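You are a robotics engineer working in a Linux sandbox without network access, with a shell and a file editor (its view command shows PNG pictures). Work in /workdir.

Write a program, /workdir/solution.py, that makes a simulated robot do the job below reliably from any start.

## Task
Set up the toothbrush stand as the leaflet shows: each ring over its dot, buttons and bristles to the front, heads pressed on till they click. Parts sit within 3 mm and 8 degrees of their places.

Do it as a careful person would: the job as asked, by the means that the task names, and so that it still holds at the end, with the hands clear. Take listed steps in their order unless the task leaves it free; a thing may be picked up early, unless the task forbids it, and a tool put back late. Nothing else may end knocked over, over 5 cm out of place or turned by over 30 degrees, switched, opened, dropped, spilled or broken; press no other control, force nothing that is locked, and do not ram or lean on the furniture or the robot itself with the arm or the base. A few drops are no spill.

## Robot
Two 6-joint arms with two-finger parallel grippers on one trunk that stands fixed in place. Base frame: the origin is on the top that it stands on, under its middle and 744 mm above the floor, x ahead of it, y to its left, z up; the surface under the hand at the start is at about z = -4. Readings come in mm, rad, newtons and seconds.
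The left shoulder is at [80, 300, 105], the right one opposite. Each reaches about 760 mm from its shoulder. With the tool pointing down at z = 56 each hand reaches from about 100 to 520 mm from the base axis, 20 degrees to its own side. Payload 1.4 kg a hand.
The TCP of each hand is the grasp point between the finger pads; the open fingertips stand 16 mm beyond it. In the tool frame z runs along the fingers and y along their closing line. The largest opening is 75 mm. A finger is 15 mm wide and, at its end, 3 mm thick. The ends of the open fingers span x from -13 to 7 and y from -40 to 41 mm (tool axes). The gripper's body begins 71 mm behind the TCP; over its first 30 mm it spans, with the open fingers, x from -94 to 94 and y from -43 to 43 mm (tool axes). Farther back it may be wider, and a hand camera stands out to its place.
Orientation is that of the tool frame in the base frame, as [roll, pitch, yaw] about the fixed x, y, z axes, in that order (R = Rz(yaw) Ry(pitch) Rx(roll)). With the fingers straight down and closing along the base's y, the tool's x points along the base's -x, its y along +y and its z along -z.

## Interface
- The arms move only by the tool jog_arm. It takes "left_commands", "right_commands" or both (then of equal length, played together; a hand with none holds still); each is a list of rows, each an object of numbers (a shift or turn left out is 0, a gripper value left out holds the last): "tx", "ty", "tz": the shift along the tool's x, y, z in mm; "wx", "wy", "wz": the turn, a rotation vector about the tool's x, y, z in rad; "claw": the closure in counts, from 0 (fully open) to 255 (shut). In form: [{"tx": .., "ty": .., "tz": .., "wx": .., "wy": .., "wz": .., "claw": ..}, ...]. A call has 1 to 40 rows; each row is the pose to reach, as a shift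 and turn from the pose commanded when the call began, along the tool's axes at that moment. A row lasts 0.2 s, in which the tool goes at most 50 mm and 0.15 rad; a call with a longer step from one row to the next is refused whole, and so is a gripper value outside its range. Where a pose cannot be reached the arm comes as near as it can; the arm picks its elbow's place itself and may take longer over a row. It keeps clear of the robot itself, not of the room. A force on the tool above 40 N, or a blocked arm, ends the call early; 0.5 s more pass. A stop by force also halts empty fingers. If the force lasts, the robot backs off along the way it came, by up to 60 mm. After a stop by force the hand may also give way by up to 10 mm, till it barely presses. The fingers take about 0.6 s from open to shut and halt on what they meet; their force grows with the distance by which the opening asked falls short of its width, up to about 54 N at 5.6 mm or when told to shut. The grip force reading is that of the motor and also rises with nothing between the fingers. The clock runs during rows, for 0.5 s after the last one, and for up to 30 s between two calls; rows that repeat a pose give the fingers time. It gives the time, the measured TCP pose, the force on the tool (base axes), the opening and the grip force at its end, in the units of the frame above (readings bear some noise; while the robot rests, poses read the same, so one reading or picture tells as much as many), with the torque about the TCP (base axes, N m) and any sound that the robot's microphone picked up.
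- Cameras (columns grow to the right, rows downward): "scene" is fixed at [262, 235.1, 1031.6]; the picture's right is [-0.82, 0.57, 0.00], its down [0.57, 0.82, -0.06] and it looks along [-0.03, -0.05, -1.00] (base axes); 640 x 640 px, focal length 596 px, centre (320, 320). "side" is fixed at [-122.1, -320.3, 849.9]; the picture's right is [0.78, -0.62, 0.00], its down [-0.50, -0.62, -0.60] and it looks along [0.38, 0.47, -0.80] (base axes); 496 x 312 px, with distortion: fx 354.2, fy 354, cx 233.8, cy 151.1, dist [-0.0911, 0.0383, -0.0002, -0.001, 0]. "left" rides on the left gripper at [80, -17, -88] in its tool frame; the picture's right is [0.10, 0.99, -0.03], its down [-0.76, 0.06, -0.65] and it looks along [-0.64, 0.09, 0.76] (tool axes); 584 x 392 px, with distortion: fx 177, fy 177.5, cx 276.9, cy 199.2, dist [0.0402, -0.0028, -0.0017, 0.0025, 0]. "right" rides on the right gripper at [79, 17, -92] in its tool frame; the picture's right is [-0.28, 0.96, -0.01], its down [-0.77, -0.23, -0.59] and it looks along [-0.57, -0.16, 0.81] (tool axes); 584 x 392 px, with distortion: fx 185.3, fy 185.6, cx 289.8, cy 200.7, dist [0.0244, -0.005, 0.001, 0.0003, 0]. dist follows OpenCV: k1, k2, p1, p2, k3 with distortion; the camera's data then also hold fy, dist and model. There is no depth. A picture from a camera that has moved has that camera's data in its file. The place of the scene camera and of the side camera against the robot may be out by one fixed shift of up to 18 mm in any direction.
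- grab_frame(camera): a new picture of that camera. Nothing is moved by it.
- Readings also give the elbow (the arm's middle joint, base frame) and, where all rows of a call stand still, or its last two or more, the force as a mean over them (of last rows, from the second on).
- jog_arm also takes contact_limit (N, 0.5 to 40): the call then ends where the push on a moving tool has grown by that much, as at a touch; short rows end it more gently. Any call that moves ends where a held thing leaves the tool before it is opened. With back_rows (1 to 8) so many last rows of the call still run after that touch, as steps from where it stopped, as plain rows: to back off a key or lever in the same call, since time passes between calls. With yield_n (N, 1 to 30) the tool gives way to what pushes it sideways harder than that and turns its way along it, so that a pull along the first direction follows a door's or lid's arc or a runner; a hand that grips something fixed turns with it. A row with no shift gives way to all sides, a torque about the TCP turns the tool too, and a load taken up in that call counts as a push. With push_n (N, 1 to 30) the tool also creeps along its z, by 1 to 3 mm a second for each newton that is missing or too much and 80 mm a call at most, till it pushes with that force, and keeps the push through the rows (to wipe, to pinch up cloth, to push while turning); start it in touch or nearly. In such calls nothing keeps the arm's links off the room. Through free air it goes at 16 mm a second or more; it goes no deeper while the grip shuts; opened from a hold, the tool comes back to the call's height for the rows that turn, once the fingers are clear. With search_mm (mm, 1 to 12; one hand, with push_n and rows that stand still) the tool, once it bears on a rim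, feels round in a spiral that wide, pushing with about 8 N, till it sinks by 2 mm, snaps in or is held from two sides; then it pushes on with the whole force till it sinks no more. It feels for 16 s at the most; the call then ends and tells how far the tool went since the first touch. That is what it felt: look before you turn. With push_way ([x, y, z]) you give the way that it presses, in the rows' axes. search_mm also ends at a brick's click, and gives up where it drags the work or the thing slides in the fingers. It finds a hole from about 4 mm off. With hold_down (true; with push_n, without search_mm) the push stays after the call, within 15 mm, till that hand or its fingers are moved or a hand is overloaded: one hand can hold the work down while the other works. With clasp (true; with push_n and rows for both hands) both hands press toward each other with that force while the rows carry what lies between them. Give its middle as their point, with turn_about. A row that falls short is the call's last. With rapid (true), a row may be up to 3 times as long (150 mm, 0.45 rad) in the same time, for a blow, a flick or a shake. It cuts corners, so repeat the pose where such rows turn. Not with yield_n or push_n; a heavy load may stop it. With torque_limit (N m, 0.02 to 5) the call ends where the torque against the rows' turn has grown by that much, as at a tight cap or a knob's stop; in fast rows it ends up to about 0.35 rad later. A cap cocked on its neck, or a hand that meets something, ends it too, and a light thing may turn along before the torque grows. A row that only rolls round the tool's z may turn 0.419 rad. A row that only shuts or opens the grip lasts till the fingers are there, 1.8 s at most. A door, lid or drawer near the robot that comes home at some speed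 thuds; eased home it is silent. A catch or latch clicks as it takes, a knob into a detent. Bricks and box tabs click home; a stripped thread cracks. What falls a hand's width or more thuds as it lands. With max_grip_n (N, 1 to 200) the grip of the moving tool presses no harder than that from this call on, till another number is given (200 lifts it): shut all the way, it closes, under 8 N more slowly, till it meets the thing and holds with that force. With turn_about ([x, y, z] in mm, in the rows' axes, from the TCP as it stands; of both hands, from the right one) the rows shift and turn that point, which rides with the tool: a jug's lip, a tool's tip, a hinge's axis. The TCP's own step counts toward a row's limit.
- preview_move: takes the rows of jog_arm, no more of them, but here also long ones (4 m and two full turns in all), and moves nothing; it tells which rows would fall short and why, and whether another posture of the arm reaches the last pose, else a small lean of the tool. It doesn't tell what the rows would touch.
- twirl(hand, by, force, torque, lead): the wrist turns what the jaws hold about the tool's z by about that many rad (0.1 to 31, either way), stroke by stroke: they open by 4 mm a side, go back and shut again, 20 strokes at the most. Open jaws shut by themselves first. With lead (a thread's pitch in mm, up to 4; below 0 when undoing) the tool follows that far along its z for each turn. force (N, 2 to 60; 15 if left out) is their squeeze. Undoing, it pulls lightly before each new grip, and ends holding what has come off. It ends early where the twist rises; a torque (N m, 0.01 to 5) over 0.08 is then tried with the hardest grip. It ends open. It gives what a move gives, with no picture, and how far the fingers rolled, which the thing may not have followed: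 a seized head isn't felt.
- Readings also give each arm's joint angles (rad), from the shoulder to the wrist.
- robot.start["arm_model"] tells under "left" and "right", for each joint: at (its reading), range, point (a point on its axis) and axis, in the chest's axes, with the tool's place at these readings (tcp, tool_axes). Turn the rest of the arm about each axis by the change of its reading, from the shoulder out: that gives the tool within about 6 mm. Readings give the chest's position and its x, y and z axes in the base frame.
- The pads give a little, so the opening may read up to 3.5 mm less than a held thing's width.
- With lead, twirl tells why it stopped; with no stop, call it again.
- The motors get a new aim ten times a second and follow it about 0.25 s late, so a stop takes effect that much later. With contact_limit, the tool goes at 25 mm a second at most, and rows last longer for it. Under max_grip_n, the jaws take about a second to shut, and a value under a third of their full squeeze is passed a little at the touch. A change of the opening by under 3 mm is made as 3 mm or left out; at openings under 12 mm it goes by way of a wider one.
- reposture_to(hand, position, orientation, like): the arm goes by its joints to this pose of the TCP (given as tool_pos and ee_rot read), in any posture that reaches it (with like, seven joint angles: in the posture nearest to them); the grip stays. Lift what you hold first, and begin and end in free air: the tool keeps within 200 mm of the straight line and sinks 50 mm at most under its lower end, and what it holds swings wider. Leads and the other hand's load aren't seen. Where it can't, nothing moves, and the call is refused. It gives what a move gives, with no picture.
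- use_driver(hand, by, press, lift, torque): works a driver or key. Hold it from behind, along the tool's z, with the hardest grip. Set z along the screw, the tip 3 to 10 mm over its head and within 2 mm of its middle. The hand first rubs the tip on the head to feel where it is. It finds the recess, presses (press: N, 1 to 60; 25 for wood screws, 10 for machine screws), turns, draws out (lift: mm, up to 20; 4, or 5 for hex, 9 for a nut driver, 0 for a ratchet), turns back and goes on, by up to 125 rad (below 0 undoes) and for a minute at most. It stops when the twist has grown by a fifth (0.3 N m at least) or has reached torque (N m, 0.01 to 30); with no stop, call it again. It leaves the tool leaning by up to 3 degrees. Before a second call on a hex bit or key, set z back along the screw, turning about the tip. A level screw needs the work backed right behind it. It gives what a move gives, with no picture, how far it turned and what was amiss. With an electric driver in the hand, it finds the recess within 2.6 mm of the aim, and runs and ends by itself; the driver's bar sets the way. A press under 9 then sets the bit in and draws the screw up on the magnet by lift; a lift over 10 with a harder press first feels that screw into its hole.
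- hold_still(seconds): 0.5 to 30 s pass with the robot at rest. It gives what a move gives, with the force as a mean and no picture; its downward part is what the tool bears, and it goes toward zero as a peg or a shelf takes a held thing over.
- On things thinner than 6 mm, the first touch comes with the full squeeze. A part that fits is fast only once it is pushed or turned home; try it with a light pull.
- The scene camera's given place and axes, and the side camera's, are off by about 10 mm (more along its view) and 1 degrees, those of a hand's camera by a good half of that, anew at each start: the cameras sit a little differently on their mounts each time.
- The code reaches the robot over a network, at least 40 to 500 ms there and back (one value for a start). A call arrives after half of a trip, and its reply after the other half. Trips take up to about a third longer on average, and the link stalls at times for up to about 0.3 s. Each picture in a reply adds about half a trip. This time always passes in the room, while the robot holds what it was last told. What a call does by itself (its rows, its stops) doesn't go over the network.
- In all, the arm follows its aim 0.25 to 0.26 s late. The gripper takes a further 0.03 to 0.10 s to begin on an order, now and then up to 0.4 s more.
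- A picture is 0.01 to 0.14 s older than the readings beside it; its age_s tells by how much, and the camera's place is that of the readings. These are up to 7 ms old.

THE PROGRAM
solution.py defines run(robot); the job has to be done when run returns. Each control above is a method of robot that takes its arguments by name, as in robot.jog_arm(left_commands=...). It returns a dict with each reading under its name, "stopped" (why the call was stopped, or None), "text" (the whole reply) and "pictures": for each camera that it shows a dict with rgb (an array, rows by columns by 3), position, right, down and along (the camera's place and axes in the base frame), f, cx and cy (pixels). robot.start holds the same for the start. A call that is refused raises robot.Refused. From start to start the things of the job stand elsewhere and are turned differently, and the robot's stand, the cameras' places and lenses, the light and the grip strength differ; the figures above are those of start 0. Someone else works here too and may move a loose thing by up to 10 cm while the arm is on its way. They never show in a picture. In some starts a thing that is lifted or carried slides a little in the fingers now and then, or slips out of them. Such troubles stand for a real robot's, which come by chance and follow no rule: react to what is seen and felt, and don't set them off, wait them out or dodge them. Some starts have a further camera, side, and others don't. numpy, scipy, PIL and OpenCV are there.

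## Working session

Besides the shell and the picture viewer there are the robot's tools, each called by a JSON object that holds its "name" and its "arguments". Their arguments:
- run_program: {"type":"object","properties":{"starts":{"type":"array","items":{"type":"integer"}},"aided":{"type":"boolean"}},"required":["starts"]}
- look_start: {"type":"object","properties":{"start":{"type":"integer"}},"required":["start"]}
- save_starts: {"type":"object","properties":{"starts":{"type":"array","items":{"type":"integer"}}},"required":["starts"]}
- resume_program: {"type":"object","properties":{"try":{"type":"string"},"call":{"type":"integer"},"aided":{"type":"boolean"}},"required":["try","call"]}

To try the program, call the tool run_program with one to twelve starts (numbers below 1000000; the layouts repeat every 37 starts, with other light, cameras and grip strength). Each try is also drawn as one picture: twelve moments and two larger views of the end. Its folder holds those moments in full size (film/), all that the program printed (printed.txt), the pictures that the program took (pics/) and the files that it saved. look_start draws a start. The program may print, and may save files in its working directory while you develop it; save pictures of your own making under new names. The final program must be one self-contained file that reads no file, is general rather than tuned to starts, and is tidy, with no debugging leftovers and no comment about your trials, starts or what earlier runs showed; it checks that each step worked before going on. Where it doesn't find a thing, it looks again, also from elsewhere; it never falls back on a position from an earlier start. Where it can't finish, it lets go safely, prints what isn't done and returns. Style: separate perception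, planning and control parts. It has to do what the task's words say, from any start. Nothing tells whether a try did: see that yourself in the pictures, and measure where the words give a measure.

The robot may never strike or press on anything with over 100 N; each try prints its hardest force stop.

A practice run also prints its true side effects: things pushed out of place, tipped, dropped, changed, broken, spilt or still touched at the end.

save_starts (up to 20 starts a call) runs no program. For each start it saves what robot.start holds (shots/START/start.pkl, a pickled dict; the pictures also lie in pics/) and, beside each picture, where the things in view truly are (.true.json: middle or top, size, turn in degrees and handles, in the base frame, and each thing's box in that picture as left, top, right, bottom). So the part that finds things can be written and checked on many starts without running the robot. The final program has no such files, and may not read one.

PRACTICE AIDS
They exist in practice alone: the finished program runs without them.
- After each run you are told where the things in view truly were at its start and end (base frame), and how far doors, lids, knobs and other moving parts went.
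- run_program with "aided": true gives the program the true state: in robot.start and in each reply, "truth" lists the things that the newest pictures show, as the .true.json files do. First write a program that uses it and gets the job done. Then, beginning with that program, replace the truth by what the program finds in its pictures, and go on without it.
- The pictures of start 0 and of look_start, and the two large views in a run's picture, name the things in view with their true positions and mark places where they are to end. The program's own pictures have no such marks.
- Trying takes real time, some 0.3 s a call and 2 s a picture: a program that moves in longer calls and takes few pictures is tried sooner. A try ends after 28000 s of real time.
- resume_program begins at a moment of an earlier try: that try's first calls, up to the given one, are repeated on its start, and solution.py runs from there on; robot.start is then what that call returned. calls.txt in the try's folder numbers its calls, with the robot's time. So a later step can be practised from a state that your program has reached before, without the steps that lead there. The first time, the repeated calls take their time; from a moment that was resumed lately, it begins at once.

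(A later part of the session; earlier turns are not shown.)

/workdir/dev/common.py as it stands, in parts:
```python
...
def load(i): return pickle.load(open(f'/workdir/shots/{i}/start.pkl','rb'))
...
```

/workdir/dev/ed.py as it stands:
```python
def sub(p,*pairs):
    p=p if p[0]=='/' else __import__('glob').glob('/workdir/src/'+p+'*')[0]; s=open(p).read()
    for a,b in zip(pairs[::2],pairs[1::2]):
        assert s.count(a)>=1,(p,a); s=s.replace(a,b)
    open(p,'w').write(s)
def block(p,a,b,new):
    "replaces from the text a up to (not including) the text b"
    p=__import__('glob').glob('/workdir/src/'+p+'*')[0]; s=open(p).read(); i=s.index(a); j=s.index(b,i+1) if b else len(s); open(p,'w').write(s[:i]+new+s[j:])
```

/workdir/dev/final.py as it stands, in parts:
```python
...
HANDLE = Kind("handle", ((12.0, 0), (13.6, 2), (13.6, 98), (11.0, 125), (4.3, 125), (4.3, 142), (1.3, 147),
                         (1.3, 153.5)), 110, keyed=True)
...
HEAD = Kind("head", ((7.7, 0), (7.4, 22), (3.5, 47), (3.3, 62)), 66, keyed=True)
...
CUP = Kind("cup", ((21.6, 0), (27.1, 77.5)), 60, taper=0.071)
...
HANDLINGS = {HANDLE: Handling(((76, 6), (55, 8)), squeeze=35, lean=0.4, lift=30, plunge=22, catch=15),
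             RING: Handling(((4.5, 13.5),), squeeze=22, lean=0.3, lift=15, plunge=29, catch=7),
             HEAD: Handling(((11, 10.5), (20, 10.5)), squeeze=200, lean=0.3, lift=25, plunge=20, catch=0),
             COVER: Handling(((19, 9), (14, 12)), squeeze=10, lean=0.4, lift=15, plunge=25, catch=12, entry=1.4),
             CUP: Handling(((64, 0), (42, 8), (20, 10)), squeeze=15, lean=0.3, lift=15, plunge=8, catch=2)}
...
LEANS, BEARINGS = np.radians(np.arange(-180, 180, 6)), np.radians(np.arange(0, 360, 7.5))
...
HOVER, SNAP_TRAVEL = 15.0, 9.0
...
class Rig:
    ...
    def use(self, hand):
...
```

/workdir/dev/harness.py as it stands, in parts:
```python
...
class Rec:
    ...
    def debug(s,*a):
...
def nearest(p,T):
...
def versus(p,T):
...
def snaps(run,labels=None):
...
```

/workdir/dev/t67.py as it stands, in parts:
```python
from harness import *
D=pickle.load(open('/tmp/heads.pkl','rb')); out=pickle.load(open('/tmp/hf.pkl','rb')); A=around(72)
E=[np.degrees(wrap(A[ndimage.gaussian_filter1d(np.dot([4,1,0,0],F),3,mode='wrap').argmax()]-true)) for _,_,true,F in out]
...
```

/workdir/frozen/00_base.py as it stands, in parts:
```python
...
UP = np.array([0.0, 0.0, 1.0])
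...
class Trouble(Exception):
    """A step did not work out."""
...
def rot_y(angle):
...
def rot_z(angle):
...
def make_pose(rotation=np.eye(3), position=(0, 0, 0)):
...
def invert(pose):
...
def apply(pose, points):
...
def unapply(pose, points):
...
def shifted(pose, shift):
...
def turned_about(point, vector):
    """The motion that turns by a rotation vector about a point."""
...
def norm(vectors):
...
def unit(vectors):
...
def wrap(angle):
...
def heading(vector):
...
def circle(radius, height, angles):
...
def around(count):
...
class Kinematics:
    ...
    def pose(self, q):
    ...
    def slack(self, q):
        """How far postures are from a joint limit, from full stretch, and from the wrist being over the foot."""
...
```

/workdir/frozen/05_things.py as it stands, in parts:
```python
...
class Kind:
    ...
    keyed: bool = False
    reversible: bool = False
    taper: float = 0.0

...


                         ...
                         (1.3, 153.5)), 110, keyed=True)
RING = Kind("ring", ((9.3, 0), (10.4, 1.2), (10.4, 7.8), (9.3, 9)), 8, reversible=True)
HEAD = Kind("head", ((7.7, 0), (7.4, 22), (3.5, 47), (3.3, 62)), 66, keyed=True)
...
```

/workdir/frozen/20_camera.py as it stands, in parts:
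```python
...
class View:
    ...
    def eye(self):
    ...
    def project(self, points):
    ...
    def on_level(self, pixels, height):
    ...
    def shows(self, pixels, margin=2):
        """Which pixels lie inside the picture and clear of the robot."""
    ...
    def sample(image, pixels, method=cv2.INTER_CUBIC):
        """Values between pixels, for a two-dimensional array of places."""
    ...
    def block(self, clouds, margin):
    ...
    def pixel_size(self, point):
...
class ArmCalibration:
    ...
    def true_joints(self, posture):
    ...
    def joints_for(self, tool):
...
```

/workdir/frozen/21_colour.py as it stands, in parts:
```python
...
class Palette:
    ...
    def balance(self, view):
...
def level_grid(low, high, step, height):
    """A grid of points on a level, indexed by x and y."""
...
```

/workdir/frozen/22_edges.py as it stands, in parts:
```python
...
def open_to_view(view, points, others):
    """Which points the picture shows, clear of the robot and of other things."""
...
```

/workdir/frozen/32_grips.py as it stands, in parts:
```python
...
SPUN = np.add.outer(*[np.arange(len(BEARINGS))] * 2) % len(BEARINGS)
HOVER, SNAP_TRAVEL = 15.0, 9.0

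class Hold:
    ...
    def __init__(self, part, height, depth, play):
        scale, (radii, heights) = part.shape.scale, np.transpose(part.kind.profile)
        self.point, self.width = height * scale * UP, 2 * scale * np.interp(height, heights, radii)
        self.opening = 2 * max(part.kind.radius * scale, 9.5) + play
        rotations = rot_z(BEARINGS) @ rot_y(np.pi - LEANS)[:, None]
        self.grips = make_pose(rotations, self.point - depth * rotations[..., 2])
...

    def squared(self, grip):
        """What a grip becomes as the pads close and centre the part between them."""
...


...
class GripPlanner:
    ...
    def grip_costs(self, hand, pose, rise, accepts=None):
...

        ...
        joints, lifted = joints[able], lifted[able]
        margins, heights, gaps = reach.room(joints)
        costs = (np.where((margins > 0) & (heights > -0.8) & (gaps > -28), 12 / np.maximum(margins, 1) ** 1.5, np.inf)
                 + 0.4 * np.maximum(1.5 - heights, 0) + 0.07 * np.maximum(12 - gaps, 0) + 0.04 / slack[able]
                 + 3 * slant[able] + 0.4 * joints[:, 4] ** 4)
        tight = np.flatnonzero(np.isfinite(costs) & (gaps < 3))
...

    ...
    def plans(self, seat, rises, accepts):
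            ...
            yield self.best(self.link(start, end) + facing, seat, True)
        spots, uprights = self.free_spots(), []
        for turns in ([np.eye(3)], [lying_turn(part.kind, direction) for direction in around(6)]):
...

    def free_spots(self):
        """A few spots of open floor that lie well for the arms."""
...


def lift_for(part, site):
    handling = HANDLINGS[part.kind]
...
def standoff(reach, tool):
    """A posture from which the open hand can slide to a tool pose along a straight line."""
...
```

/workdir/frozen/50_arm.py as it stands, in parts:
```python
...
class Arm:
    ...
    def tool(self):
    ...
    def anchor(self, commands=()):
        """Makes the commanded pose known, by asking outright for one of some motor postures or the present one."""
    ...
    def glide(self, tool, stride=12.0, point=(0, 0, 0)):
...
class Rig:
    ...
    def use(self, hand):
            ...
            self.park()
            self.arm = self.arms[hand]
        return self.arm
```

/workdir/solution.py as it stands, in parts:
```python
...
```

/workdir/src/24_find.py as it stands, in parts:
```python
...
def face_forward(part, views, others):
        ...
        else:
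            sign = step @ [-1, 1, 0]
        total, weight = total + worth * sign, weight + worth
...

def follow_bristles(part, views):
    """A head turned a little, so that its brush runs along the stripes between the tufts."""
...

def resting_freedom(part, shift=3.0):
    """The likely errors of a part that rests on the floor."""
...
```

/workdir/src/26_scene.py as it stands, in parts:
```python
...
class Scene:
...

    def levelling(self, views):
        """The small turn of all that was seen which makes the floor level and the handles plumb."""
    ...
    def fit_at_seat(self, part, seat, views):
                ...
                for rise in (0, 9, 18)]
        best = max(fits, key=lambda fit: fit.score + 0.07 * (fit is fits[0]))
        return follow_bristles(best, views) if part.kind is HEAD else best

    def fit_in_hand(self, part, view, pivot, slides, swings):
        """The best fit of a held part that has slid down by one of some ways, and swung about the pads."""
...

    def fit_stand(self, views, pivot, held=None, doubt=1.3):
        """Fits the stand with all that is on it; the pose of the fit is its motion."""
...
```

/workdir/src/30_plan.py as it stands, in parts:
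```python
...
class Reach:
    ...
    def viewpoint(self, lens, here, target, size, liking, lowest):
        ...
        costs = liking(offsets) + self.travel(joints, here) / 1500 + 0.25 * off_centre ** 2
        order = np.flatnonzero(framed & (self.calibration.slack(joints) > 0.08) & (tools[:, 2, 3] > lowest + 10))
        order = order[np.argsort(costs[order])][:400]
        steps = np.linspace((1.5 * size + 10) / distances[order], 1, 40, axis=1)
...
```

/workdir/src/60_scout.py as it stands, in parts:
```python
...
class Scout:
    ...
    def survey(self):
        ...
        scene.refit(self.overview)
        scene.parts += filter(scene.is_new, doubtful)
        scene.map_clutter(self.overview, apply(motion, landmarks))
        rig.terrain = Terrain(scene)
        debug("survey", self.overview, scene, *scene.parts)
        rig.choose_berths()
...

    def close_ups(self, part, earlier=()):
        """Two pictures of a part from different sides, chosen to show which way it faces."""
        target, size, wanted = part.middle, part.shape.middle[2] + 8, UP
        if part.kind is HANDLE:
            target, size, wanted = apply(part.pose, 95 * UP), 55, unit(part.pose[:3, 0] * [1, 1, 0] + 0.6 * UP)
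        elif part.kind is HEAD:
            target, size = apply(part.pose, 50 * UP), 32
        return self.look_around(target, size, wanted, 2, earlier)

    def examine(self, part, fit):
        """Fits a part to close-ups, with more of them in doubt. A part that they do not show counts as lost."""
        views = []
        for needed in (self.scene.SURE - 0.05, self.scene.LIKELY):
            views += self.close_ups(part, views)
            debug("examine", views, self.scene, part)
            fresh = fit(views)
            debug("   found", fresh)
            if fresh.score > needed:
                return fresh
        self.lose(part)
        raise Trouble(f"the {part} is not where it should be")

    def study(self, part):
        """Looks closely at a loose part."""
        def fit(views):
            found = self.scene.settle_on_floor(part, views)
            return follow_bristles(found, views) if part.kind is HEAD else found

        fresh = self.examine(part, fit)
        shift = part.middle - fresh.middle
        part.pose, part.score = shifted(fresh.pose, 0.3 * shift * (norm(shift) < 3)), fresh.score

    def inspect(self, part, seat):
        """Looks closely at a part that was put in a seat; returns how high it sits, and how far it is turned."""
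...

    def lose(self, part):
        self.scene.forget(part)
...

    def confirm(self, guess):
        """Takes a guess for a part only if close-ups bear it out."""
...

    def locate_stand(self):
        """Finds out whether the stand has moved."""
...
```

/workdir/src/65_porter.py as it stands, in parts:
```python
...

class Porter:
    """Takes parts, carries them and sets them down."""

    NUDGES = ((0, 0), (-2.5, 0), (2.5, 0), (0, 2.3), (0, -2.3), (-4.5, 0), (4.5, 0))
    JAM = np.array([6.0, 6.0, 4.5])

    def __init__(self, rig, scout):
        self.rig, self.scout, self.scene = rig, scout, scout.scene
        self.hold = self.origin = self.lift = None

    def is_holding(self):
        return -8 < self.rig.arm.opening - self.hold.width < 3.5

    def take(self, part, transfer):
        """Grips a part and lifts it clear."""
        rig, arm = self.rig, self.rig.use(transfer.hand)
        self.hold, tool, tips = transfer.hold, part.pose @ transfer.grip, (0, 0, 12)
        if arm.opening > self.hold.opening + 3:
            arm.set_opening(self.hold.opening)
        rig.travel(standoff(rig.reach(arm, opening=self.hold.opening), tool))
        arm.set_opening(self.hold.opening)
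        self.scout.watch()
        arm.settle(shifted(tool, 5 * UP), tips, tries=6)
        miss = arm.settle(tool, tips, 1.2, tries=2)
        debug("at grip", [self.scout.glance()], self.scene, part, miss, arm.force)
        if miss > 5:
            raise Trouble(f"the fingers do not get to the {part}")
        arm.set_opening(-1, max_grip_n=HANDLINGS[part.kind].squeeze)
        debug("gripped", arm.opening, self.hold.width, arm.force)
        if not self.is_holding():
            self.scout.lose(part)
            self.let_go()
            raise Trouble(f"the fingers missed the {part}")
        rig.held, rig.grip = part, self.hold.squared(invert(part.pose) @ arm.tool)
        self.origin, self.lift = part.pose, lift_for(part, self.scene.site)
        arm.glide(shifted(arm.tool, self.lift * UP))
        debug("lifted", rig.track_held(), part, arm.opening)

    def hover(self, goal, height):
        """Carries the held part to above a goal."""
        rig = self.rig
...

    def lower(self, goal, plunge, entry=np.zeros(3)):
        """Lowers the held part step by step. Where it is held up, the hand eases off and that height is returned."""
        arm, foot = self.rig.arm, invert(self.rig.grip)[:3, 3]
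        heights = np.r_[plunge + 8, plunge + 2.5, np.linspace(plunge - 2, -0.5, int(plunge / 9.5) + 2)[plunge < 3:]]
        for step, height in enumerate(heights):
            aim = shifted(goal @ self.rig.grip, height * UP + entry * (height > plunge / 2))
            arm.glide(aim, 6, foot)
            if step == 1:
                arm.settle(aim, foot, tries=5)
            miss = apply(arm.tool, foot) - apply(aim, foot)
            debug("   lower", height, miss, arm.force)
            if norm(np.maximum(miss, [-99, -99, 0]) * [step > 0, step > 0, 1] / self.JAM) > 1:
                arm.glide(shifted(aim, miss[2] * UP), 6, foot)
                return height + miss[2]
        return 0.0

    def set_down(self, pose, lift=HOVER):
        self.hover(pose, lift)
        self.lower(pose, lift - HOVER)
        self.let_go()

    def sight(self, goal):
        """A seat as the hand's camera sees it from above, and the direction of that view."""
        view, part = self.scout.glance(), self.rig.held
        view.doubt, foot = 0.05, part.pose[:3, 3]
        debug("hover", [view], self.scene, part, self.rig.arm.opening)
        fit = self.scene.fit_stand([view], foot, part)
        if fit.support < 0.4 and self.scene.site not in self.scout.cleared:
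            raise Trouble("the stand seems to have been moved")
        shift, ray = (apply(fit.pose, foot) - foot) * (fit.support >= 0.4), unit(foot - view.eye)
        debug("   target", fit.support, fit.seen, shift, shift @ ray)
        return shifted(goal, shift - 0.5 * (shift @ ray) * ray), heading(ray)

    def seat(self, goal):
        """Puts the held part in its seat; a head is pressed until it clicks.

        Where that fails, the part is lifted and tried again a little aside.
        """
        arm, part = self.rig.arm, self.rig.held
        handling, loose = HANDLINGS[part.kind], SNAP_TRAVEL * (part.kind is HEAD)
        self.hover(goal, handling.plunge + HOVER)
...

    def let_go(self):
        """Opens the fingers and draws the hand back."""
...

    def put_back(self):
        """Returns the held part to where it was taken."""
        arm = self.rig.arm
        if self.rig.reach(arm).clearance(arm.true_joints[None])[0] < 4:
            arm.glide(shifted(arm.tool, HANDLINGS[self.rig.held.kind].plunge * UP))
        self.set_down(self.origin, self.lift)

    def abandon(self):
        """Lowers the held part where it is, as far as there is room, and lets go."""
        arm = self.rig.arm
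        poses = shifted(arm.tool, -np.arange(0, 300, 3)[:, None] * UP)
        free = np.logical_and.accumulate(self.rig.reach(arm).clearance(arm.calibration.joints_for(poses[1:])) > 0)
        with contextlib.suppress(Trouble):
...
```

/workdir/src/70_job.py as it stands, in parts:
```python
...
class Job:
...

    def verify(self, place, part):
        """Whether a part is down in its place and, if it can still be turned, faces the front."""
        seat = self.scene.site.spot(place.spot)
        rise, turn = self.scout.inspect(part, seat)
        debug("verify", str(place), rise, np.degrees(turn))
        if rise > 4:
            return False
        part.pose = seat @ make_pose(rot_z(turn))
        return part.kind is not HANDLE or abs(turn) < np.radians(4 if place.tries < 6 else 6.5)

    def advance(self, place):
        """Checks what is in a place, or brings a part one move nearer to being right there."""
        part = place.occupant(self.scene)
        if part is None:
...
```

```bash
cd /workdir/dev && cat > t77.py <<'E'
from harness import *
for l,n,V,S,p,T in snaps('025_start7','examine'):
    if n==450:
        t=nearest(p,T); print('before',versus(p,T)); q=S.settle_on_floor(p,V,S.others(p)); print(versus(q,T)); ims=[]
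        for v in V:
            c=v.project(apply(q.pose,60*UP)).astype(int); im=cv2.copyMakeBorder(v.rgb[...,::-1].copy(),50,50,50,50,0)[c[1]:c[1]+100,c[0]:c[0]+100]; ims.append(cv2.resize(im,None,fx=4,fy=4,interpolation=cv2.INTER_CUBIC))
        cv2.imwrite('../pics/a.png',np.hstack(ims)); break
E
python t77.py; cat ../src/21_colour.py | sed -n 5,60p
```

```text
before white head [ 285 -145   44] y-89 t0 s0.00 {d[-0.1  1.4  1.7] dy-1 t0}
white head [ 286 -145   43] y149 t0 s0.60 {d[0.6 0.5 0.9] dy-123 t0}
# ======================================================================================

def tint(rgb):
    """Colours as log red over green, log blue over green, and a tenth of the log brightness."""
    red, green, blue = np.moveaxis(np.log(np.asarray(rgb, np.float32) + 3), -1, 0)
    return np.stack([red - green, blue - green, 0.1 * green], -1)


class Palette:
    """The colours of the scene as tints against white; the grey fingers tell each camera's white."""

    DOT_COLOURS = ("pink", "teal", "yellow")
    STRESS = np.array([1, 1, 2.5], np.float32)
    FINGER = (0.07, -0.08, -0.137)
    USUAL = {"pink": (0.52, 0.18, -0.05), "teal": (-0.8, 0.02, -0.04), "yellow": (0.15, -1.0, -0.01),
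             "blue": (-0.3, 0.24, -0.09), "mint": (-0.12, -0.17, -0.05), "white": (0.04, -0.04, -0.02),
             "dark": (0.04, -0.04, -0.17), "board": (0.2, -0.15, -0.05), "table": (0.13, -0.3, -0.01)}

    def __init__(self, views, shapes):
        self.colours = {name: np.array(value, np.float32) for name, value in self.USUAL.items()}
        self.white = {}
        for hand in HANDS:
            greys = []
            for view in (view for view in views if view.name == hand):
                fingers = shapes[hand].hand(view.tool, view.opening)[:6]
                mask = view.outline_mask([apply(pose, hull.rim) for hull, pose in fingers])
                greys.append(np.median(tint(view.rgb[ndimage.binary_erosion(mask, iterations=8)]), 0))
            self.white[hand] = (np.median(greys, 0) - self.FINGER).astype(np.float32)

    def balance(self, view):
        view.tints = tint(cv2.GaussianBlur(view.rgb, (0, 0), 0.6)) - self.white[view.name]

    def likeness(self, name, tints):
        """From 0 to 1: how much nearer tints are to one colour than to any other."""
        own = self.colours[name]
        rivals = np.array([value for other, value in self.colours.items() if other != name])
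        gaps = own - rivals
        leads = (tints @ gaps.T - ((own + rivals) / 2 * gaps).sum(1)) / (gaps ** 2).sum(1)
        return np.clip(0.5 + 2.5 * leads.min(-1), 0, 1)

    def contrast(self, name, inside, outside):
        """From 0 to 1: how well the step from a background to a patch leads toward a colour.

        The colour may be seen in plain light, or in shade and tinged by the board.
        """
        step, best = (inside - outside) * self.STRESS, 0
        for light in (0, self.colours["board"] * np.float32([0.6, 0.6, 0.7])):
            way = (self.colours[name] + light - outside) * self.STRESS
            length = (way ** 2).sum(-1) + 0.003
            progress = (step * way).sum(-1) / length
            stray = ((step - progress[..., None] * way) ** 2 / self.STRESS).sum(-1)
            straight = np.exp(-0.5 * stray / (0.002 + 0.12 * length * progress ** 2))
            best = np.maximum(best, np.clip(np.minimum(progress / 0.5, 2.6 - progress), 0, 1) * straight)
        return best
```

View /workdir/pics/a.png

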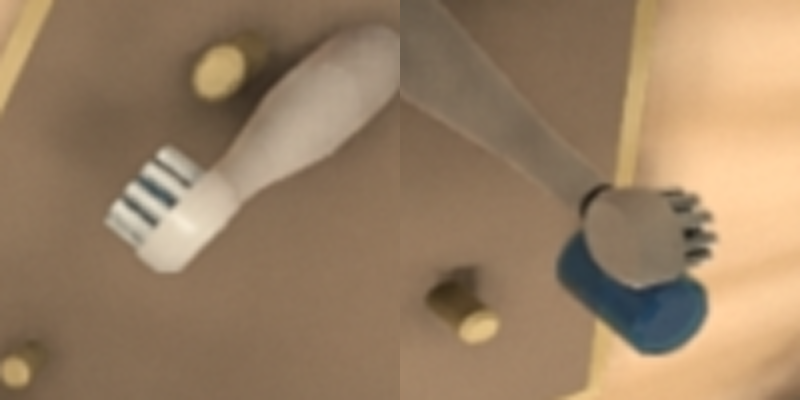

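```bash
cd /workdir/dev && cat > t78.py <<'E'
from harness import *
import glob
out=[]
for r in sorted(glob.glob('/workdir/runs/02[1-5]*')):
    r=r.split('/')[-1]
    for l,n,V,S,p,T in snaps(r,'examine'):
        if p.kind.name!='head': continue
        t=nearest(p,T)
        if not t or norm(p.middle-t['centre'])>8 or t['tilt']>6 or p.lying: continue
        for v in V: v.tints=None; v.__dict__.pop('levels',None)
        out.append((r,n,V,S,p,t))
print(len(out)); pickle.dump(out,open('/tmp/heads.pkl','wb'))
E
python t78.py; ls -la /tmp/heads.pkl
cat > t79.py <<'E'
from harness import *
D=pickle.load(open('/tmp/heads.pkl','rb')); R=[]
def cues(part,views,others):
    angles,scale=around(72),part.shape.scale
    marked = circle(np.linspace(5, 8.5, 5)[:, None], BRUSH_HEIGHT, angles); plain = circle(np.linspace(-2.5, -0.5, 5)[:, None], BRUSH_HEIGHT, angles)
    points = apply(part.pose, scale * np.vstack([marked, plain])); T=np.zeros((4,72)); W=np.full(72,.1)
    for view in views:
        px=view.project(points); step = np.subtract(*view.sample(view.tints, px).reshape(2, 5, 72, 3).mean(1))
        worth = open_to_view(view, points[2], others) * open_to_view(view, points[7], others) / view.pixel_size(points[2, 0]) ** 2
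        g=10*view.tints[...,2]; k=int(1.6/view.pixel_size(points[2,0]))|1; k=max(k,3)
        bh=cv2.morphologyEx(g,cv2.MORPH_BLACKHAT,np.ones((k,k),np.uint8)); bh=cv2.GaussianBlur(bh,(0,0),k/2)
        st=np.subtract(*view.sample(np.dstack([bh]*3),px)[...,0].reshape(2,5,72).mean(1))
        b=step@[-1,1,0]; T+=worth*np.array([b,np.clip(b,-.15,.15),st,np.clip(np.minimum(b,.6-b),-.15,.2)]); W+=worth
    return ndimage.gaussian_filter1d(T/W,5,mode='wrap')
for r,n,V,S,p,t in D:
    for v in V: S.palette.balance(v)
    O=S.others(p); p=replace(p,kind=HEAD,pose=make_pose(rot_z(np.radians(t['yaw']-90)),p.pose[:3,3])); q=sharpen(p,V,S.palette,O,np.diag([3,3,1.5,0,0,0]))
    R.append(cues(q,V,O))
    for v in V: v.tints=None; v.__dict__.pop('levels',None)
R=np.array(R); np.save('/tmp/cues.npy',R)
for name,w in dict(blue=[1,0,0,0],clip=[0,1,0,0],stripe=[0,0,1,0],band=[0,0,0,1],both=[0,1,2,0],both2=[0,0,2,1],both4=[0,0,4,1]).items():
    c=np.einsum('k,nka->na',np.array(w,float),R); e=np.degrees(wrap(around(72)[c.argmax(1)])); far=abs(np.degrees(wrap(around(72))))>70
    print(name,np.sort(abs(e))[::-1][:8].round(),'rms',np.sqrt(np.median(e**2)).round(1),'rival',np.sort(c[:,far].max(1)/c[:,~far].max(1))[::-1][:6].round(2))
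E
python t79.py
```

```text
92
-rw-r--r-- 1 agent agent 182695456 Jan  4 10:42 /tmp/heads.pkl
blue [123.  72.  48.  28.  27.  23.  23.  22.] rms 7.5 rival [6.12 1.18 1.02 0.74 0.5  0.44]
clip [77. 57. 28. 28. 27. 27. 23. 18.] rms 5.6 rival [1.59 0.92 0.67 0.58 0.57 0.38]
stripe [97. 77. 63. 33. 33. 28. 27. 27.] rms 2.5 rival [1.89 1.04 1.03 0.86 0.53 0.49]
band [107.  92.  42.  32.  28.  27.  23.  23.] rms 7.5 rival [2.23 0.81 0.6  0.57 0.55 0.52]
both [88. 67. 33. 28. 28. 27. 22. 18.] rms 2.5 rival [5.13 0.99 0.53 0.52 0.47 0.43]
both2 [103.  83.  33.  28.  27.  23.  22.  18.] rms 2.5 rival [1.2  0.52 0.49 0.49 0.42 0.42]
both4 [97. 83. 38. 33. 28. 27. 27. 18.] rms 2.5 rival [33.57  1.85  1.12  0.51  0.51  0.48]
```

```bash
cd /workdir/dev && cat > t80.py <<'E'
from harness import *
D=pickle.load(open('/tmp/heads.pkl','rb')); C=np.load('/tmp/cues.npy'); R=[]
def glob_(part,views):
    turns=around(72); out=np.zeros((2,72))
    for view in views:
        for i,a in enumerate(turns):
            pose=part.pose@make_pose(rot_z(a))
            sight = unit(unapply(pose, view.eye) - part.shape.scale * BRUSH_HEIGHT * UP)
            stripes = circle(5.0, np.linspace(3.6, 7.8, 6)[:, None], np.arctan2(sight[1], -sight[2]) + np.linspace(-1, 1, 25))
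            stripes = part.shape.scale * (stripes @ rot_y(np.pi / 2).T + BRUSH_HEIGHT * UP)
            g=10*view.sample(view.tints,view.project(apply(pose,stripes)))[...,2]; d=np.diff(g.mean(0))
            out[0,i]+=(abs(d).sum()-abs(d.sum()))*(1-sight[0]**2); out[1,i]+=max(abs(d).sum()-2*np.ptp(g.mean(0)),0)*(1-sight[0]**2)
    return out
E=[]
for k,(r,n,V,S,p,t) in enumerate(D):
    for v in V: S.palette.balance(v)
    O=S.others(p); p0=p=replace(p,kind=HEAD); p=replace(p,pose=make_pose(rot_z(np.radians(t['yaw']-90)),p.pose[:3,3])); q=sharpen(p,V,S.palette,O,np.diag([3,3,1.5,0,0,0]))
    R.append(glob_(q,V)); e=lambda x:np.degrees(wrap(heading(x.pose[:3,0])-np.radians(t['yaw']-90)))
    c=C[k,1]; a=around(72)[c.argmax()]; s=sharpen(turned_on_axis(q,a),V,S.palette,O,resting_freedom(q)); f1=follow_bristles(s,V); f2=follow_bristles(f1,V); E.append((e(s),e(f1),e(f2)))
    if abs(wrap(a))>.4 or abs(e(f2))>5: print(r,n,len(V),'sc %.2f'%q.score,'prior %.0f cue %.0f sharp %.0f f1 %.0f f2 %.0f'%(e(p0),np.degrees(wrap(a)),*E[-1]),'sup %.2f %.2f'%(q.support,s.support),np.degrees(wrap(around(72)[ndimage.gaussian_filter1d(R[-1],3,mode='wrap').argmax(1)])).round())
    for v in V: v.tints=None; v.__dict__.pop('levels',None)
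R=ndimage.gaussian_filter1d(np.array(R),3,mode='wrap'); np.save('/tmp/cues2.npy',R); R=np.concatenate([R,C[:,1:2]],1); print(np.median(R.max(2),0),np.percentile(abs(np.array(E)),[50,90],axis=0).round(1))
for name,w in dict(tv=[1,0,0],tv2=[0,1,0],a=[1,0,10],b=[1,0,30],c=[0,1,10]).items():
    c=np.einsum('k,nka->na',np.array(w,float),R); e=np.degrees(wrap(around(72)[c.argmax(1)])); far=abs(np.degrees(wrap(around(72))))>70
    print(name,np.sort(abs(e))[::-1][:8].round(),'rms',np.sqrt(np.median(e**2)).round(1),'rival',np.sort(c[:,far].max(1)/c[:,~far].max(1))[::-1][:6].round(2))
E
python t80.py
```

```text
021_start4 1533 2 sc 0.21 prior -2 cue -77 sharp -81 f1 -83 f2 -83 sup 0.43 0.36 [-162. -162.]
021_start4 1537 4 sc 0.33 prior -2 cue -57 sharp -58 f1 -38 f2 -18 sup 0.50 0.63 [-8. -8.]
024_start1 663 2 sc 0.29 prior -1 cue -28 sharp -25 f1 -5 f2 1 sup 0.43 0.40 [ -8. -12.]
024_start3 314 2 sc 0.51 prior 2 cue -28 sharp -24 f1 -4 f2 0 sup 0.70 0.62 [-2. -2.]
025_start4 1185 2 sc 0.38 prior -1 cue 27 sharp 22 f1 2 f2 1 sup 0.53 0.52 [2. 7.]
025_start7 576 2 sc 0.21 prior -102 cue 27 sharp 31 f1 11 f2 -1 sup 0.39 0.46 [2. 7.]
[3.27 1.68 0.09] [[ 1.2  0.6  0.5]
 [11.3  1.9  1.5]]
tv [162.   8.   8.   8.   8.   8.   8.   8.] rms 2.5 rival [2.64 0.74 0.47 0.45 0.44 0.43]
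tv2 [162.  12.   8.   8.   8.   7.   7.   2.] rms 2.5 rival [3.53 0.28 0.2  0.18 0.17 0.13]
a [152.  12.  12.   8.   8.   8.   8.   8.] rms 2.5 rival [1.94 0.57 0.44 0.4  0.38 0.38]
b [77. 28. 18. 13. 13.  8.  8.  8.] rms 2.5 rival [1.24 0.78 0.55 0.48 0.46 0.37]
c [147.  18.  13.  12.   8.   8.   8.   8.] rms 2.5 rival [3.29 0.44 0.39 0.34 0.2  0.15]
```

```bash
cd /workdir/dev && python - <<'E'
from ed import *
block('24','def follow_bristles(','def resting_freedom(','''def tuft_points(part, view):
    """Rows of points across that side of a head's tufts which a picture shows, and how squarely it is seen."""
    sight = unit(unapply(part.pose, view.eye) - part.shape.scale * BRUSH_HEIGHT * UP)
    rows = circle(5.0, np.linspace(3.6, 7.8, 6)[:, None], np.arctan2(sight[1], -sight[2]) + np.linspace(-1, 1, 25))
    return part.shape.scale * (rows @ rot_y(np.pi / 2).T + BRUSH_HEIGHT * UP), 1 - sight[0] ** 2


def find_bristles(part, views):
    """A head turned about its axis to where close-ups show the most stripes on its tufts."""
    choices, strength = [turned_on_axis(part, angle) for angle in around(72)], np.zeros(72)
    for (k, choice), view in itertools.product(enumerate(choices), views):
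        points, worth = tuft_points(choice, view)
        grey = view.sample(view.tints, view.project(apply(choice.pose, points)))[..., 2].mean(0)
        strength[k] += worth * max(abs(np.diff(grey)).sum() - 2 * np.ptp(grey), 0)
    return choices[ndimage.gaussian_filter1d(strength, 3, mode="wrap").argmax()]


def follow_bristles(part, views):
    """A head turned a little, so that its brush runs along the stripes between the tufts."""
    turns = np.linspace(-0.35, 0.35, 71)
    strength = np.zeros(len(turns))
    for view in views:
        points, worth = tuft_points(part, view)
        middle = points.mean((0, 1))
        points = apply(part.pose, middle + (points - middle).reshape(-1, 3) @ rot_z(-turns))
        grey = view.sample(view.levels, view.project(points))[..., 0].reshape(len(turns), 6, 25)
        strength += worth * (np.diff(grey.mean(1)) ** 2).mean(1)
    return turned_on_axis(part, turns[ndimage.gaussian_filter1d(strength, 5).argmax()])


''')
sub('24','''sign = step @ [-1, 1, 0]''','''sign = np.clip(step @ [-1, 1, 0], -0.15, 0.15)''')
sub('26','''        best = max(fits, key=lambda fit: fit.score + 0.07 * (fit is fits[0]))
        return follow_bristles(best, views) if part.kind is HEAD else best
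''','''        return max(fits, key=lambda fit: fit.score + 0.07 * (fit is fits[0]))
''','''    def levelling(self''','''    def refine(self, fit, views, others):
        """A fit to close-ups, thought over; an upright head is turned as its bristles show."""
        fit = self.reconsider(fit, views, others)
        if fit.kind is not HEAD or fit.lying:
            return fit
        fit = sharpen(find_bristles(fit, views), views, self.palette, others, np.diag([1, 1, 0.5, 0, 0, 0.03]))
        return follow_bristles(fit, views)

    def levelling(self''')
block('26','    def fit_in_hand(','    def fit_stand(','''    def fit_in_hand(self, part, view, pivot, slides=(0,), swings=(0,)):
        """The best fit of a held part that has slid down by one of some ways, and swung about the pads."""
        hinge, others = view.tool[:3, 1], self.others(part)
        turns = (0.03 * hinge, 0.015 * np.cross(hinge, UP), 0.1 * part.kind.keyed * part.pose[:3, 2])
        freedom = np.column_stack([np.eye(6, 3) * [1, 1, 2]]
                                  + [np.r_[np.cross(turn, part.middle - pivot), turn] for turn in turns])
        fits = [(sharpen(replace(part, pose=turned_about(pivot, swing * hinge) @ shifted(part.pose, -slide * UP)),
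                         [view], self.palette, others, freedom), swing) for slide in slides for swing in swings]
        return max(fits, key=lambda row: row[0].support + 0.4 * row[0].contrast - 0.2 * abs(row[1]))[0]

''')
block('60','    def close_ups(','    def lose(','''    def close_ups(self, part, earlier=()):
        """Two pictures of a part from different sides, chosen to show which way it faces."""
        target, size, wanted = part.middle, part.shape.middle[2] + 8, UP
        if part.kind is HANDLE:
            target, size, wanted = apply(part.pose, 95 * UP), 55, unit(part.pose[:3, 0] * [1, 1, 0] + 0.6 * UP)
        elif part.kind is HEAD:
            target, size = apply(part.pose, 50 * UP), 32
        return self.look_around(target, size, wanted, 2, earlier, 150 if part.kind is CUP else 110)

    def examine(self, part, fit, least=Scene.LIKELY):
        """Fits a part to close-ups, with more of them in doubt. A part that they do not show counts as lost."""
        views = []
        for needed in (Scene.SURE - 0.05, least):
            views += self.close_ups(part, views)
            debug("examine", views, self.scene, part)
            fresh = self.scene.refine(fit(views), views, self.scene.others(part))
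            debug("   found", fresh)
            if fresh.score > needed:
                return fresh
        self.lose(part)
        raise Trouble(f"the {part} is not where it should be")

    def study(self, part, least=Scene.LIKELY):
        """Looks closely at a loose part."""
        fresh = self.examine(part, lambda views: self.scene.settle_on_floor(part, views, self.scene.parts), least)
        shift = part.middle - fresh.middle
        part.pose = shifted(fresh.pose, 0.3 * shift * (norm(shift) < 3))

    def inspect(self, part, seat):
        """Looks closely at a part that was put in a seat."""
        part.pose = self.examine(part, lambda views: self.scene.fit_at_seat(part, seat, views)).pose

''')
block('60','    def confirm(','    def locate_stand(','''    def confirm(self, guesses, least):
        """Takes the best of some guesses for parts, where close-ups bear them out; returns the weaker ones."""
        guesses = sorted(guesses, key=lambda guess: -guess.score)
        strong = [guess for guess in guesses if guess.score > least]
        for guess in itertools.islice(filter(self.scene.is_new, strong), 5):
            debug("   guess", guess)
            self.scene.parts.append(guess)
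            try:
                self.study(guess, Scene.SURE - 0.05)
            except Trouble:
                self.scene.forget(guess)
                self.lost = [part for part in self.lost if part is not guess]
        return guesses[len(strong):]

    def scan(self, spot, earlier):
        """Adds two pictures of a spot to some earlier ones; returns the latest, and the guesses that they allow."""
        scene = self.scene
        views = earlier[-6:] + self.look_around(spot, 70, UP, 2, earlier[-2:], 190)
        self.suspect(views[-1])
        self.study_suspects()
        debug("search", views, scene, spot.round())
        return views, [scene.reconsider(guess, best_views(views, guess.middle, 4), scene.parts)
                       for guess in scene.guesses(views) if guess.score > 0.12 and not self.rig.terrain.buries(guess)]

    def search(self, sort, near, radius):
        """Looks ever farther around a point, until no part of some sort is missing."""
        site, views, doubtful = self.scene.site, [], []
        offsets = level_grid((-960, -960), (961, 961), 160, 0).reshape(-1, 3)
        spots = near + np.array(sorted(offsets[norm(offsets) < radius], key=norm))
        spots[:, 2] = site.floor(spots) + 10
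        spots = spots[site.in_work_area(spots) & (spots[:, 0] > -60) & (spots[:, 0] < 620)]
        for spot in [*spots[:1], *spots]:
            if sort not in self.scene.missing():
                return
            with contextlib.suppress(Trouble):
                views, guesses = self.scan(spot, views)
                doubtful += self.confirm(guesses, Scene.SURE)
        self.confirm(doubtful, Scene.LIKELY)

''')
sub('50','''            self.arm = self.arms[hand]
        return''','''            self.arm = self.arms[hand]
            self.arm.anchor()
        return''')
sub('30','''        order = np.flatnonzero(framed & (self.calibration.slack(joints) > 0.08) & (tools[:, 2, 3] > lowest + 10))
''','''        at_home = (tools[:, 2, 3] > lowest + 10) & (tools[:, 0, 3] < 530)
        order = np.flatnonzero(framed & at_home & (self.calibration.slack(joints) > 0.08))
''')
sub('32','''        margins, heights, gaps = reach.room(joints)
        costs = (np.where(''','''        margins, heights, gaps = reach.room(joints)
        if pose is self.part.pose and not reach.terrain.scene.site.under_stand(pose[:3, 3]):
            margins = np.minimum(margins, 2 * replace(reach, opening=self.hold.width).room(joints)[0])
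        costs = (np.where(''')
sub('05',', reversible=True','','''    reversible: bool = False
''','')
E
sed -n 46,54p ../src/20_camera.py; grep -n "on_level" *.py | head -3; grep -n "def skin" -A14 ../src/10_robot_shape.py; grep -n "class Kinematics" -B0 -A12 ../src/00_base.py | head -5
```

```text
    def rays(self, pixels):
        flat = self.straighten(pixels)
        return unit(np.c_[flat, np.ones(len(flat))]) @ self.pose[:3, :3].T

    def on_level(self, pixels, height):
        rays = self.rays(pixels)
        return self.eye + rays * ((height - self.eye[2]) / np.minimum(rays[:, 2:], -1e-3))

    def shows(self, pixels, margin=2):
final.py:495:    def on_level(self, pixels, height):
22:    def skin(self, spacing, padding):
23-        """Points all over the surface, some way out from it."""
24-        points = []
25-        for (first, *rest), plane in zip(self.corners[self.faces.simplices], self.faces.equations):
26-            shares = np.linspace(0, 1, int(2 * norm(rest - first).max() / spacing) + 2)
27-            shares = np.array([pair for pair in itertools.product(shares, shares) if sum(pair) < 1.001])
28-            points.append(first + shares @ (rest - first) + padding * plane[:3])
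29-        points = np.vstack(points)
30-        points = points[np.argsort(-norm(points - self.corners.mean(0)))]
31-        return points[np.unique(np.floor(points / spacing), axis=0, return_index=True)[1]]
32-
33-
34-class ArmShape:
35-    """The room that an arm takes up."""
36-
--
68:    def skin(self, joints, tools, opening):
69-        """For several postures, points on the hand and on the rest of the arm beyond the shoulder."""
70-        pieces = self.whole(joints, tools, opening)
71-        clouds = [hull.skin(*fineness) for (hull, _), fineness in zip(pieces, self.SKINS)]
72-        clouds[-3] = clouds[-3][clouds[-3][:, 2] > 130]
73-        clouds = [apply_all(poses, cloud) for (_, poses), cloud in zip(pieces, clouds)]
74-        return np.concatenate(clouds[:-4], 1), np.concatenate(clouds[-4:], 1)
75-
76-    def gap_to_body(self, joints, hand):
77-        """For several postures, how far points on the hand keep from the arm's links, its foot and the mast's foot."""
78-        ends, _, tools = self.kinematics.frames(joints)
79-        ends, points = np.float32(ends[:, None]), apply_all(tools, hand)
80-        gaps = []
81-        for centre, size in ((self.kinematics.base * [1, 1, 0], (22, 89, 18)), (0, (30, 30, 100))):
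82-            gaps.append(norm(np.maximum(abs(points - np.float32(centre)) - np.float32(size), 0)).min(1) - 20)
138:class Kinematics:
139-    """One arm as its motors see it: base yaw, three pitch joints, wrist yaw and roll."""
140-
141-    LINK_MASSES = (1.5, 1.0, 0.5, 1.0)
142-
```

```bash
cd /workdir/dev && python - <<'E'
from ed import *
block('20','    def on_level(','    def shows(','')
sub('50','''            self.arm.anchor()
''','''            self.arm.anchor([self.arm.command])
''')
sub('32','''        scale, (radii, heights) = part.shape.scale, np.transpose(part.kind.profile)
        self.point, self.width = height * scale * UP, 2 * scale * np.interp(height, heights, radii)
''','''        scale, (radii, heights) = part.shape.scale, np.transpose(part.kind.profile)
        self.widths_above = 2 * scale * np.interp(height + np.arange(70) / scale, heights, radii)
        self.point, self.width = height * scale * UP, self.widths_above[0]
''','''    def squared(self, grip):''','''    def slides(self, shrinkage):
        """The ways by which the part may have slid down between the pads, if their gap has shrunk by so much."""
        return np.argmax(self.width - self.widths_above >= shrinkage - 0.3) + np.arange(-8, 17, 4)

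    def squared(self, grip):''','''spots, uprights = self.free_spots(), []''','''spots, uprights = free_spots(part, list(self.reaches.values())), []''')
block('32','    def free_spots(self):','def lift_for(','''
def free_spots(part, reaches):
    """A few spots of open floor for a part, which lie well for some arms."""
    terrain = reaches[0].terrain
    site, size = terrain.scene.site, max(part.shape.middle[2], part.kind.radius) + 5
    spots = level_grid((140, -620), (470, 620), 15, 0).reshape(-1, 3)
    spots[:, 2], inside = site.floor(spots), site.inside_board(spots)
    spots = spots[(abs(inside) > size) & (inside > -130)]
    rings = [terrain.room(spots[:, None] + circle(radius, 3, around(24)))[0] >= 16
             for radius in np.r_[0, size / 2, size + np.arange(0, 90, 15)]]
    openness = np.logical_and.accumulate(rings).sum(0)
    ways = np.array([norm((spots - reach.kinematics.base)[:, :2]) for reach in reaches])
    costs = np.where(openness >= 3, abs(ways - 310).min(0) / 30 + ways.max(0) / 150 - openness, np.inf)
    chosen = []
    while len(chosen) < 5 and np.isfinite(costs).any():
        chosen.append(spots[costs.argmin()])
        costs[norm(spots - chosen[-1]) < 90] = np.inf
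    return chosen


def free_stance(part, grip, reach):
    """A pose in which a held part can be stood on open floor, if there is one."""
    poses = np.array([make_pose(rot_z(BEARINGS), spot) for spot in free_spots(part, [reach])]).reshape(-1, 4, 4)
    if not len(poses):
        return None
    low, high = (reach.calibration.joints_for(shifted(poses @ grip, height * UP)) for height in (0, HOVER + SLIDE))
    ease = np.where(reach.clearance(low) > 2, reach.calibration.slack(np.array([low, high])).min(0), -1)
    return poses[np.minimum(ease, 0.4).argmax()] if ease.max() > 0.05 else None


''')
sub('32','HOVER, SNAP_TRAVEL = 15.0, 9.0','HOVER, SLIDE, SNAP_TRAVEL = 15.0, 30.0, 9.0')
block('65','class Porter:','    def lower(','''class Porter:
    """Takes parts, carries them and sets them down."""

    NUDGES = ((0, 0), (-2.5, 0), (2.5, 0), (0, 2.3), (0, -2.3), (-4.5, 0), (4.5, 0))
    JAM = np.array([6.0, 6.0, 4.5])
    SWINGS = np.linspace(-0.35, 0.35, 11)

    def __init__(self, rig, scout):
        self.rig, self.scout, self.scene = rig, scout, scout.scene
        self.hold = self.origin = self.lift = self.first_grip = None
        self.openings, self.shifts = [], 0

    def is_holding(self):
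        return 2 < self.rig.arm.opening < self.hold.width + 5

    def take(self, part, transfer):
        """Grips a part and lifts it clear."""
        rig, arm = self.rig, self.rig.use(transfer.hand)
        self.hold, tool, tips = transfer.hold, part.pose @ transfer.grip, (0, 0, 12)
        if arm.opening > self.hold.opening + 3:
            arm.set_opening(self.hold.opening)
        rig.travel(standoff(rig.reach(arm, opening=self.hold.opening), tool))
        arm.set_opening(self.hold.opening)
        self.scout.watch()
        arm.settle(shifted(tool, 5 * UP), tips, tries=6)
        miss = arm.settle(tool, tips, 1.2, tries=2)
        debug("at grip", [self.scout.glance()], self.scene, part, miss, arm.force)
        if miss > 5:
            raise Trouble(f"the fingers do not get to the {part}")
        arm.set_opening(-1, max_grip_n=HANDLINGS[part.kind].squeeze)
        debug("gripped", arm.opening, self.hold.width, arm.force)
        if not -8 < arm.opening - self.hold.width < 3.5:
            self.scout.lose(part)
            self.let_go()
            raise Trouble(f"the fingers missed the {part}")
        rig.held, rig.grip = part, self.hold.squared(invert(part.pose) @ arm.tool)
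        self.origin, self.lift = part.pose, lift_for(part, self.scene.site)
        self.first_grip, self.openings, self.shifts = rig.grip, [arm.opening], 0
        arm.glide(shifted(arm.tool, self.lift * UP))
        debug("lifted", rig.track_held(), part, arm.opening)

    def feel_grip(self):
        """Makes sure that the part is still held. Returns whether a tapered part has slid, as the opening tells."""
        if not self.is_holding():
            raise Trouble(f"the {self.rig.held} has slipped out")
        return self.rig.held.kind.keyed and abs(self.rig.arm.opening - self.openings[-1]) > 0.5

    def check_grip(self, view, gain=0.22):
        """Takes note if the held part has moved in the fingers, as they feel or as a fit that is better by a gain shows."""
        rig, part, slid = self.rig, self.rig.held, self.feel_grip()
        self.openings.append(rig.arm.opening)
        taken = replace(part, pose=view.tool @ invert(self.first_grip))
        pivot, view.doubt = apply(taken.pose, self.hold.point), 0.5
        slides = self.hold.slides(self.openings[0] - self.openings[-1])
        best = self.scene.fit_in_hand(taken, view, pivot, slides, self.SWINGS)
        moved = slid or best.support > max(self.scene.fit_in_hand(part, view, pivot).support + gain, 0.7)
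        debug("in hand", [view], self.scene, best, best.support, slid, moved)
        if moved:
            rig.grip, self.shifts = self.hold.squared(invert(best.pose) @ view.tool), self.shifts + 1
            rig.track_held()
        return moved

    def hover(self, goal, height):
        """Carries the held part to above a goal. A long part comes down from higher up, in case it has slid."""
        rig, arm = self.rig, self.rig.arm
        extras = np.linspace(SLIDE * rig.held.kind.keyed, 0, 5)
        postures = arm.calibration.joints_for(shifted(goal @ rig.grip, (height + extras)[:, None] * UP))
        good = (arm.calibration.slack(postures) > 0.03) & (rig.reach(arm).clearance(postures) > 0) | (extras == 0)
        rig.travel(postures[good.argmax()])
        if self.feel_grip():
            self.check_grip(self.scout.glance())
        if extras[good.argmax()]:
            arm.glide(shifted(goal @ rig.grip, height * UP))

''')
block('65','    def lower(','    def let_go(','''    def lower(self, goal, plunge, entry=np.zeros(3)):
        """Lowers the held part step by step. Where it is held up, the hand eases off and that height is returned."""
        arm, foot = self.rig.arm, invert(self.rig.grip)[:3, 3]
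        steps = max(int(plunge / 9.5), plunge > 6) + 2
        heights = np.r_[plunge + 8, plunge + 2.5, np.linspace(plunge - 2, -0.5, steps)[plunge < 3:]]
        for step, height in enumerate(heights):
            aim = shifted(goal @ self.rig.grip, height * UP + entry * (height > plunge / 2))
            arm.glide(aim, 6, foot)
            if step == 1:
                arm.settle(aim, foot, tries=5)
            miss = apply(arm.tool, foot) - apply(aim, foot)
            debug("   lower", height, miss, arm.force)
            if norm(np.maximum(miss, [-99, -99, 0]) * [step > 0, step > 0, 1] / self.JAM) > 1:
                arm.glide(shifted(aim, miss[2] * UP), 6, foot)
                return height + miss[2]
        return 0.0

    def set_down(self, pose, lift=HOVER):
        self.hover(pose, lift)
        if self.shifts:
            self.check_grip(self.scout.glance(), 0.05)
        self.lower(shifted(pose, -2 * bool(self.shifts) * UP), lift - HOVER)
        self.let_go()

    def sight(self, goal, view):
        """A seat as a picture from above shows it, and the direction of that view."""
        part = self.rig.held
        view.doubt, foot = 0.05, part.pose[:3, 3]
        debug("hover", [view], self.scene, part, self.rig.arm.opening)
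        fit = self.scene.fit_stand([view], foot, part)
        if fit.support < 0.4 and self.scene.site not in self.scout.cleared:
            raise Trouble("the stand seems to have been moved")
        shift, ray = (apply(fit.pose, foot) - foot) * (fit.support >= 0.4), unit(foot - view.eye)
        debug("   target", fit.support, fit.seen, shift, shift @ ray)
        return shifted(goal, shift - 0.5 * (shift @ ray) * ray), heading(ray)

    def insert(self, aim, push):
        """Whether the held part goes down to where it is aimed at; a head is then pressed until it clicks."""
        part, arm = self.rig.held, self.rig.arm
        handling, loose = HANDLINGS[part.kind], SNAP_TRAVEL * (part.kind is HEAD)
        aim, front = shifted(aim, loose * UP), self.scene.site.pose[:3, 0]
        if self.lower(aim, handling.plunge - loose, handling.entry * front) > handling.catch:
            return False
        debug("down", [self.scout.glance()], self.scene, part)
        return part.kind is not HEAD or arm.press_down(aim @ self.rig.grip, push)

    def seat(self, goal):
        """Puts the held part in its seat. Where that fails, it is lifted and tried again a little aside."""
        rig, part = self.rig, self.rig.held
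        height, nudges = HANDLINGS[part.kind].plunge + HOVER, list(self.NUDGES)
        self.hover(goal, height)
        view = self.scout.glance()
        self.check_grip(view)
        goal, direction = self.sight(goal, view)
        for count in range(len(nudges)):
            if self.shifts > {HEAD: 0, HANDLE: 1}.get(part.kind, 3) or self.openings[0] - self.openings[-1] > 4:
                raise Trouble(f"the {part} has slid in the fingers")
            if self.insert(shifted(goal, rot_z(direction) @ np.r_[nudges[0], 0]), min(36 + 2 * count, 45)):
                return self.let_go()
            debug("jam", [self.scout.glance()], self.scene, part)
            rig.arm.glide(shifted(goal @ rig.grip, height * UP))
            if not self.check_grip(self.scout.glance(), -0.1 if part.kind is CUP else 0.22) or count:
                nudges.pop(0)
        raise Trouble(f"the {part} does not go down")

''')
block('65','    def put_back(','    def abandon(','''    def put_back(self):
        """Returns the held part to where it was taken, or stands it on open floor if it has moved in the fingers."""
        rig, reach = self.rig, self.rig.reach(self.rig.arm)
        if reach.clearance(rig.arm.true_joints[None])[0] < 4:
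            rig.arm.glide(shifted(rig.arm.tool, HANDLINGS[rig.held.kind].plunge * UP))
        stance = free_stance(rig.held, rig.grip, replace(reach, load=None)) if self.shifts else None
        if stance is None:
            self.set_down(self.origin, self.lift)
        else:
            self.set_down(stance)

''')
block('70','    def verify(','    def advance(','''    def verify(self, place, part):
        """Whether a part is down and upright in its place and, if it can still be turned, faces the front."""
        seat = self.scene.site.spot(place.spot)
        self.scout.inspect(part, seat)
        error = invert(seat) @ part.pose
        turn = heading(error[:3, 0]) * part.kind.keyed
        debug("verify", str(place), error[:3, 3], np.degrees(turn))
        if error[2, 3] > 4 or part.kind is not HEAD and (norm(error[:3, 3]) > 6 or error[2, 2] < np.cos(0.1)):
            return False
        part.pose = seat @ make_pose(rot_z(turn))
        return part.kind is not HANDLE or abs(turn) < np.radians(4 if place.tries < 6 else 6.5)

''')
sub('60','''        scene.parts += filter(scene.is_new, doubtful)
        scene.map_clutter(self.overview, apply(motion, landmarks))
        rig.terrain = Terrain(scene)
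''','''        scene.parts += filter(scene.is_new, doubtful)
        scene.map_clutter(self.overview, apply(motion, landmarks))
        rig.terrain = Terrain(scene)
''')
E
python build.py; grep -h "verify" ../runs/02[45]*/log.txt | awk '{print $4, $(NF-1)}' | sort | awk '{n[$1]++; if($2>m[$1])m[$1]=$2; if($2<l[$1])l[$1]=$2} END{for(k in n)print k,n[k],l[k],m[k]}'
```

```text
unused ['force']
undefined []
lines 2617 long [1120]
ring 35 -0.82 1.09
cup 17 -1.39 1.40
head 32 -1.05 1.21
handle 45 -1.93 1.04
cover 31 -2.07 1.00
```

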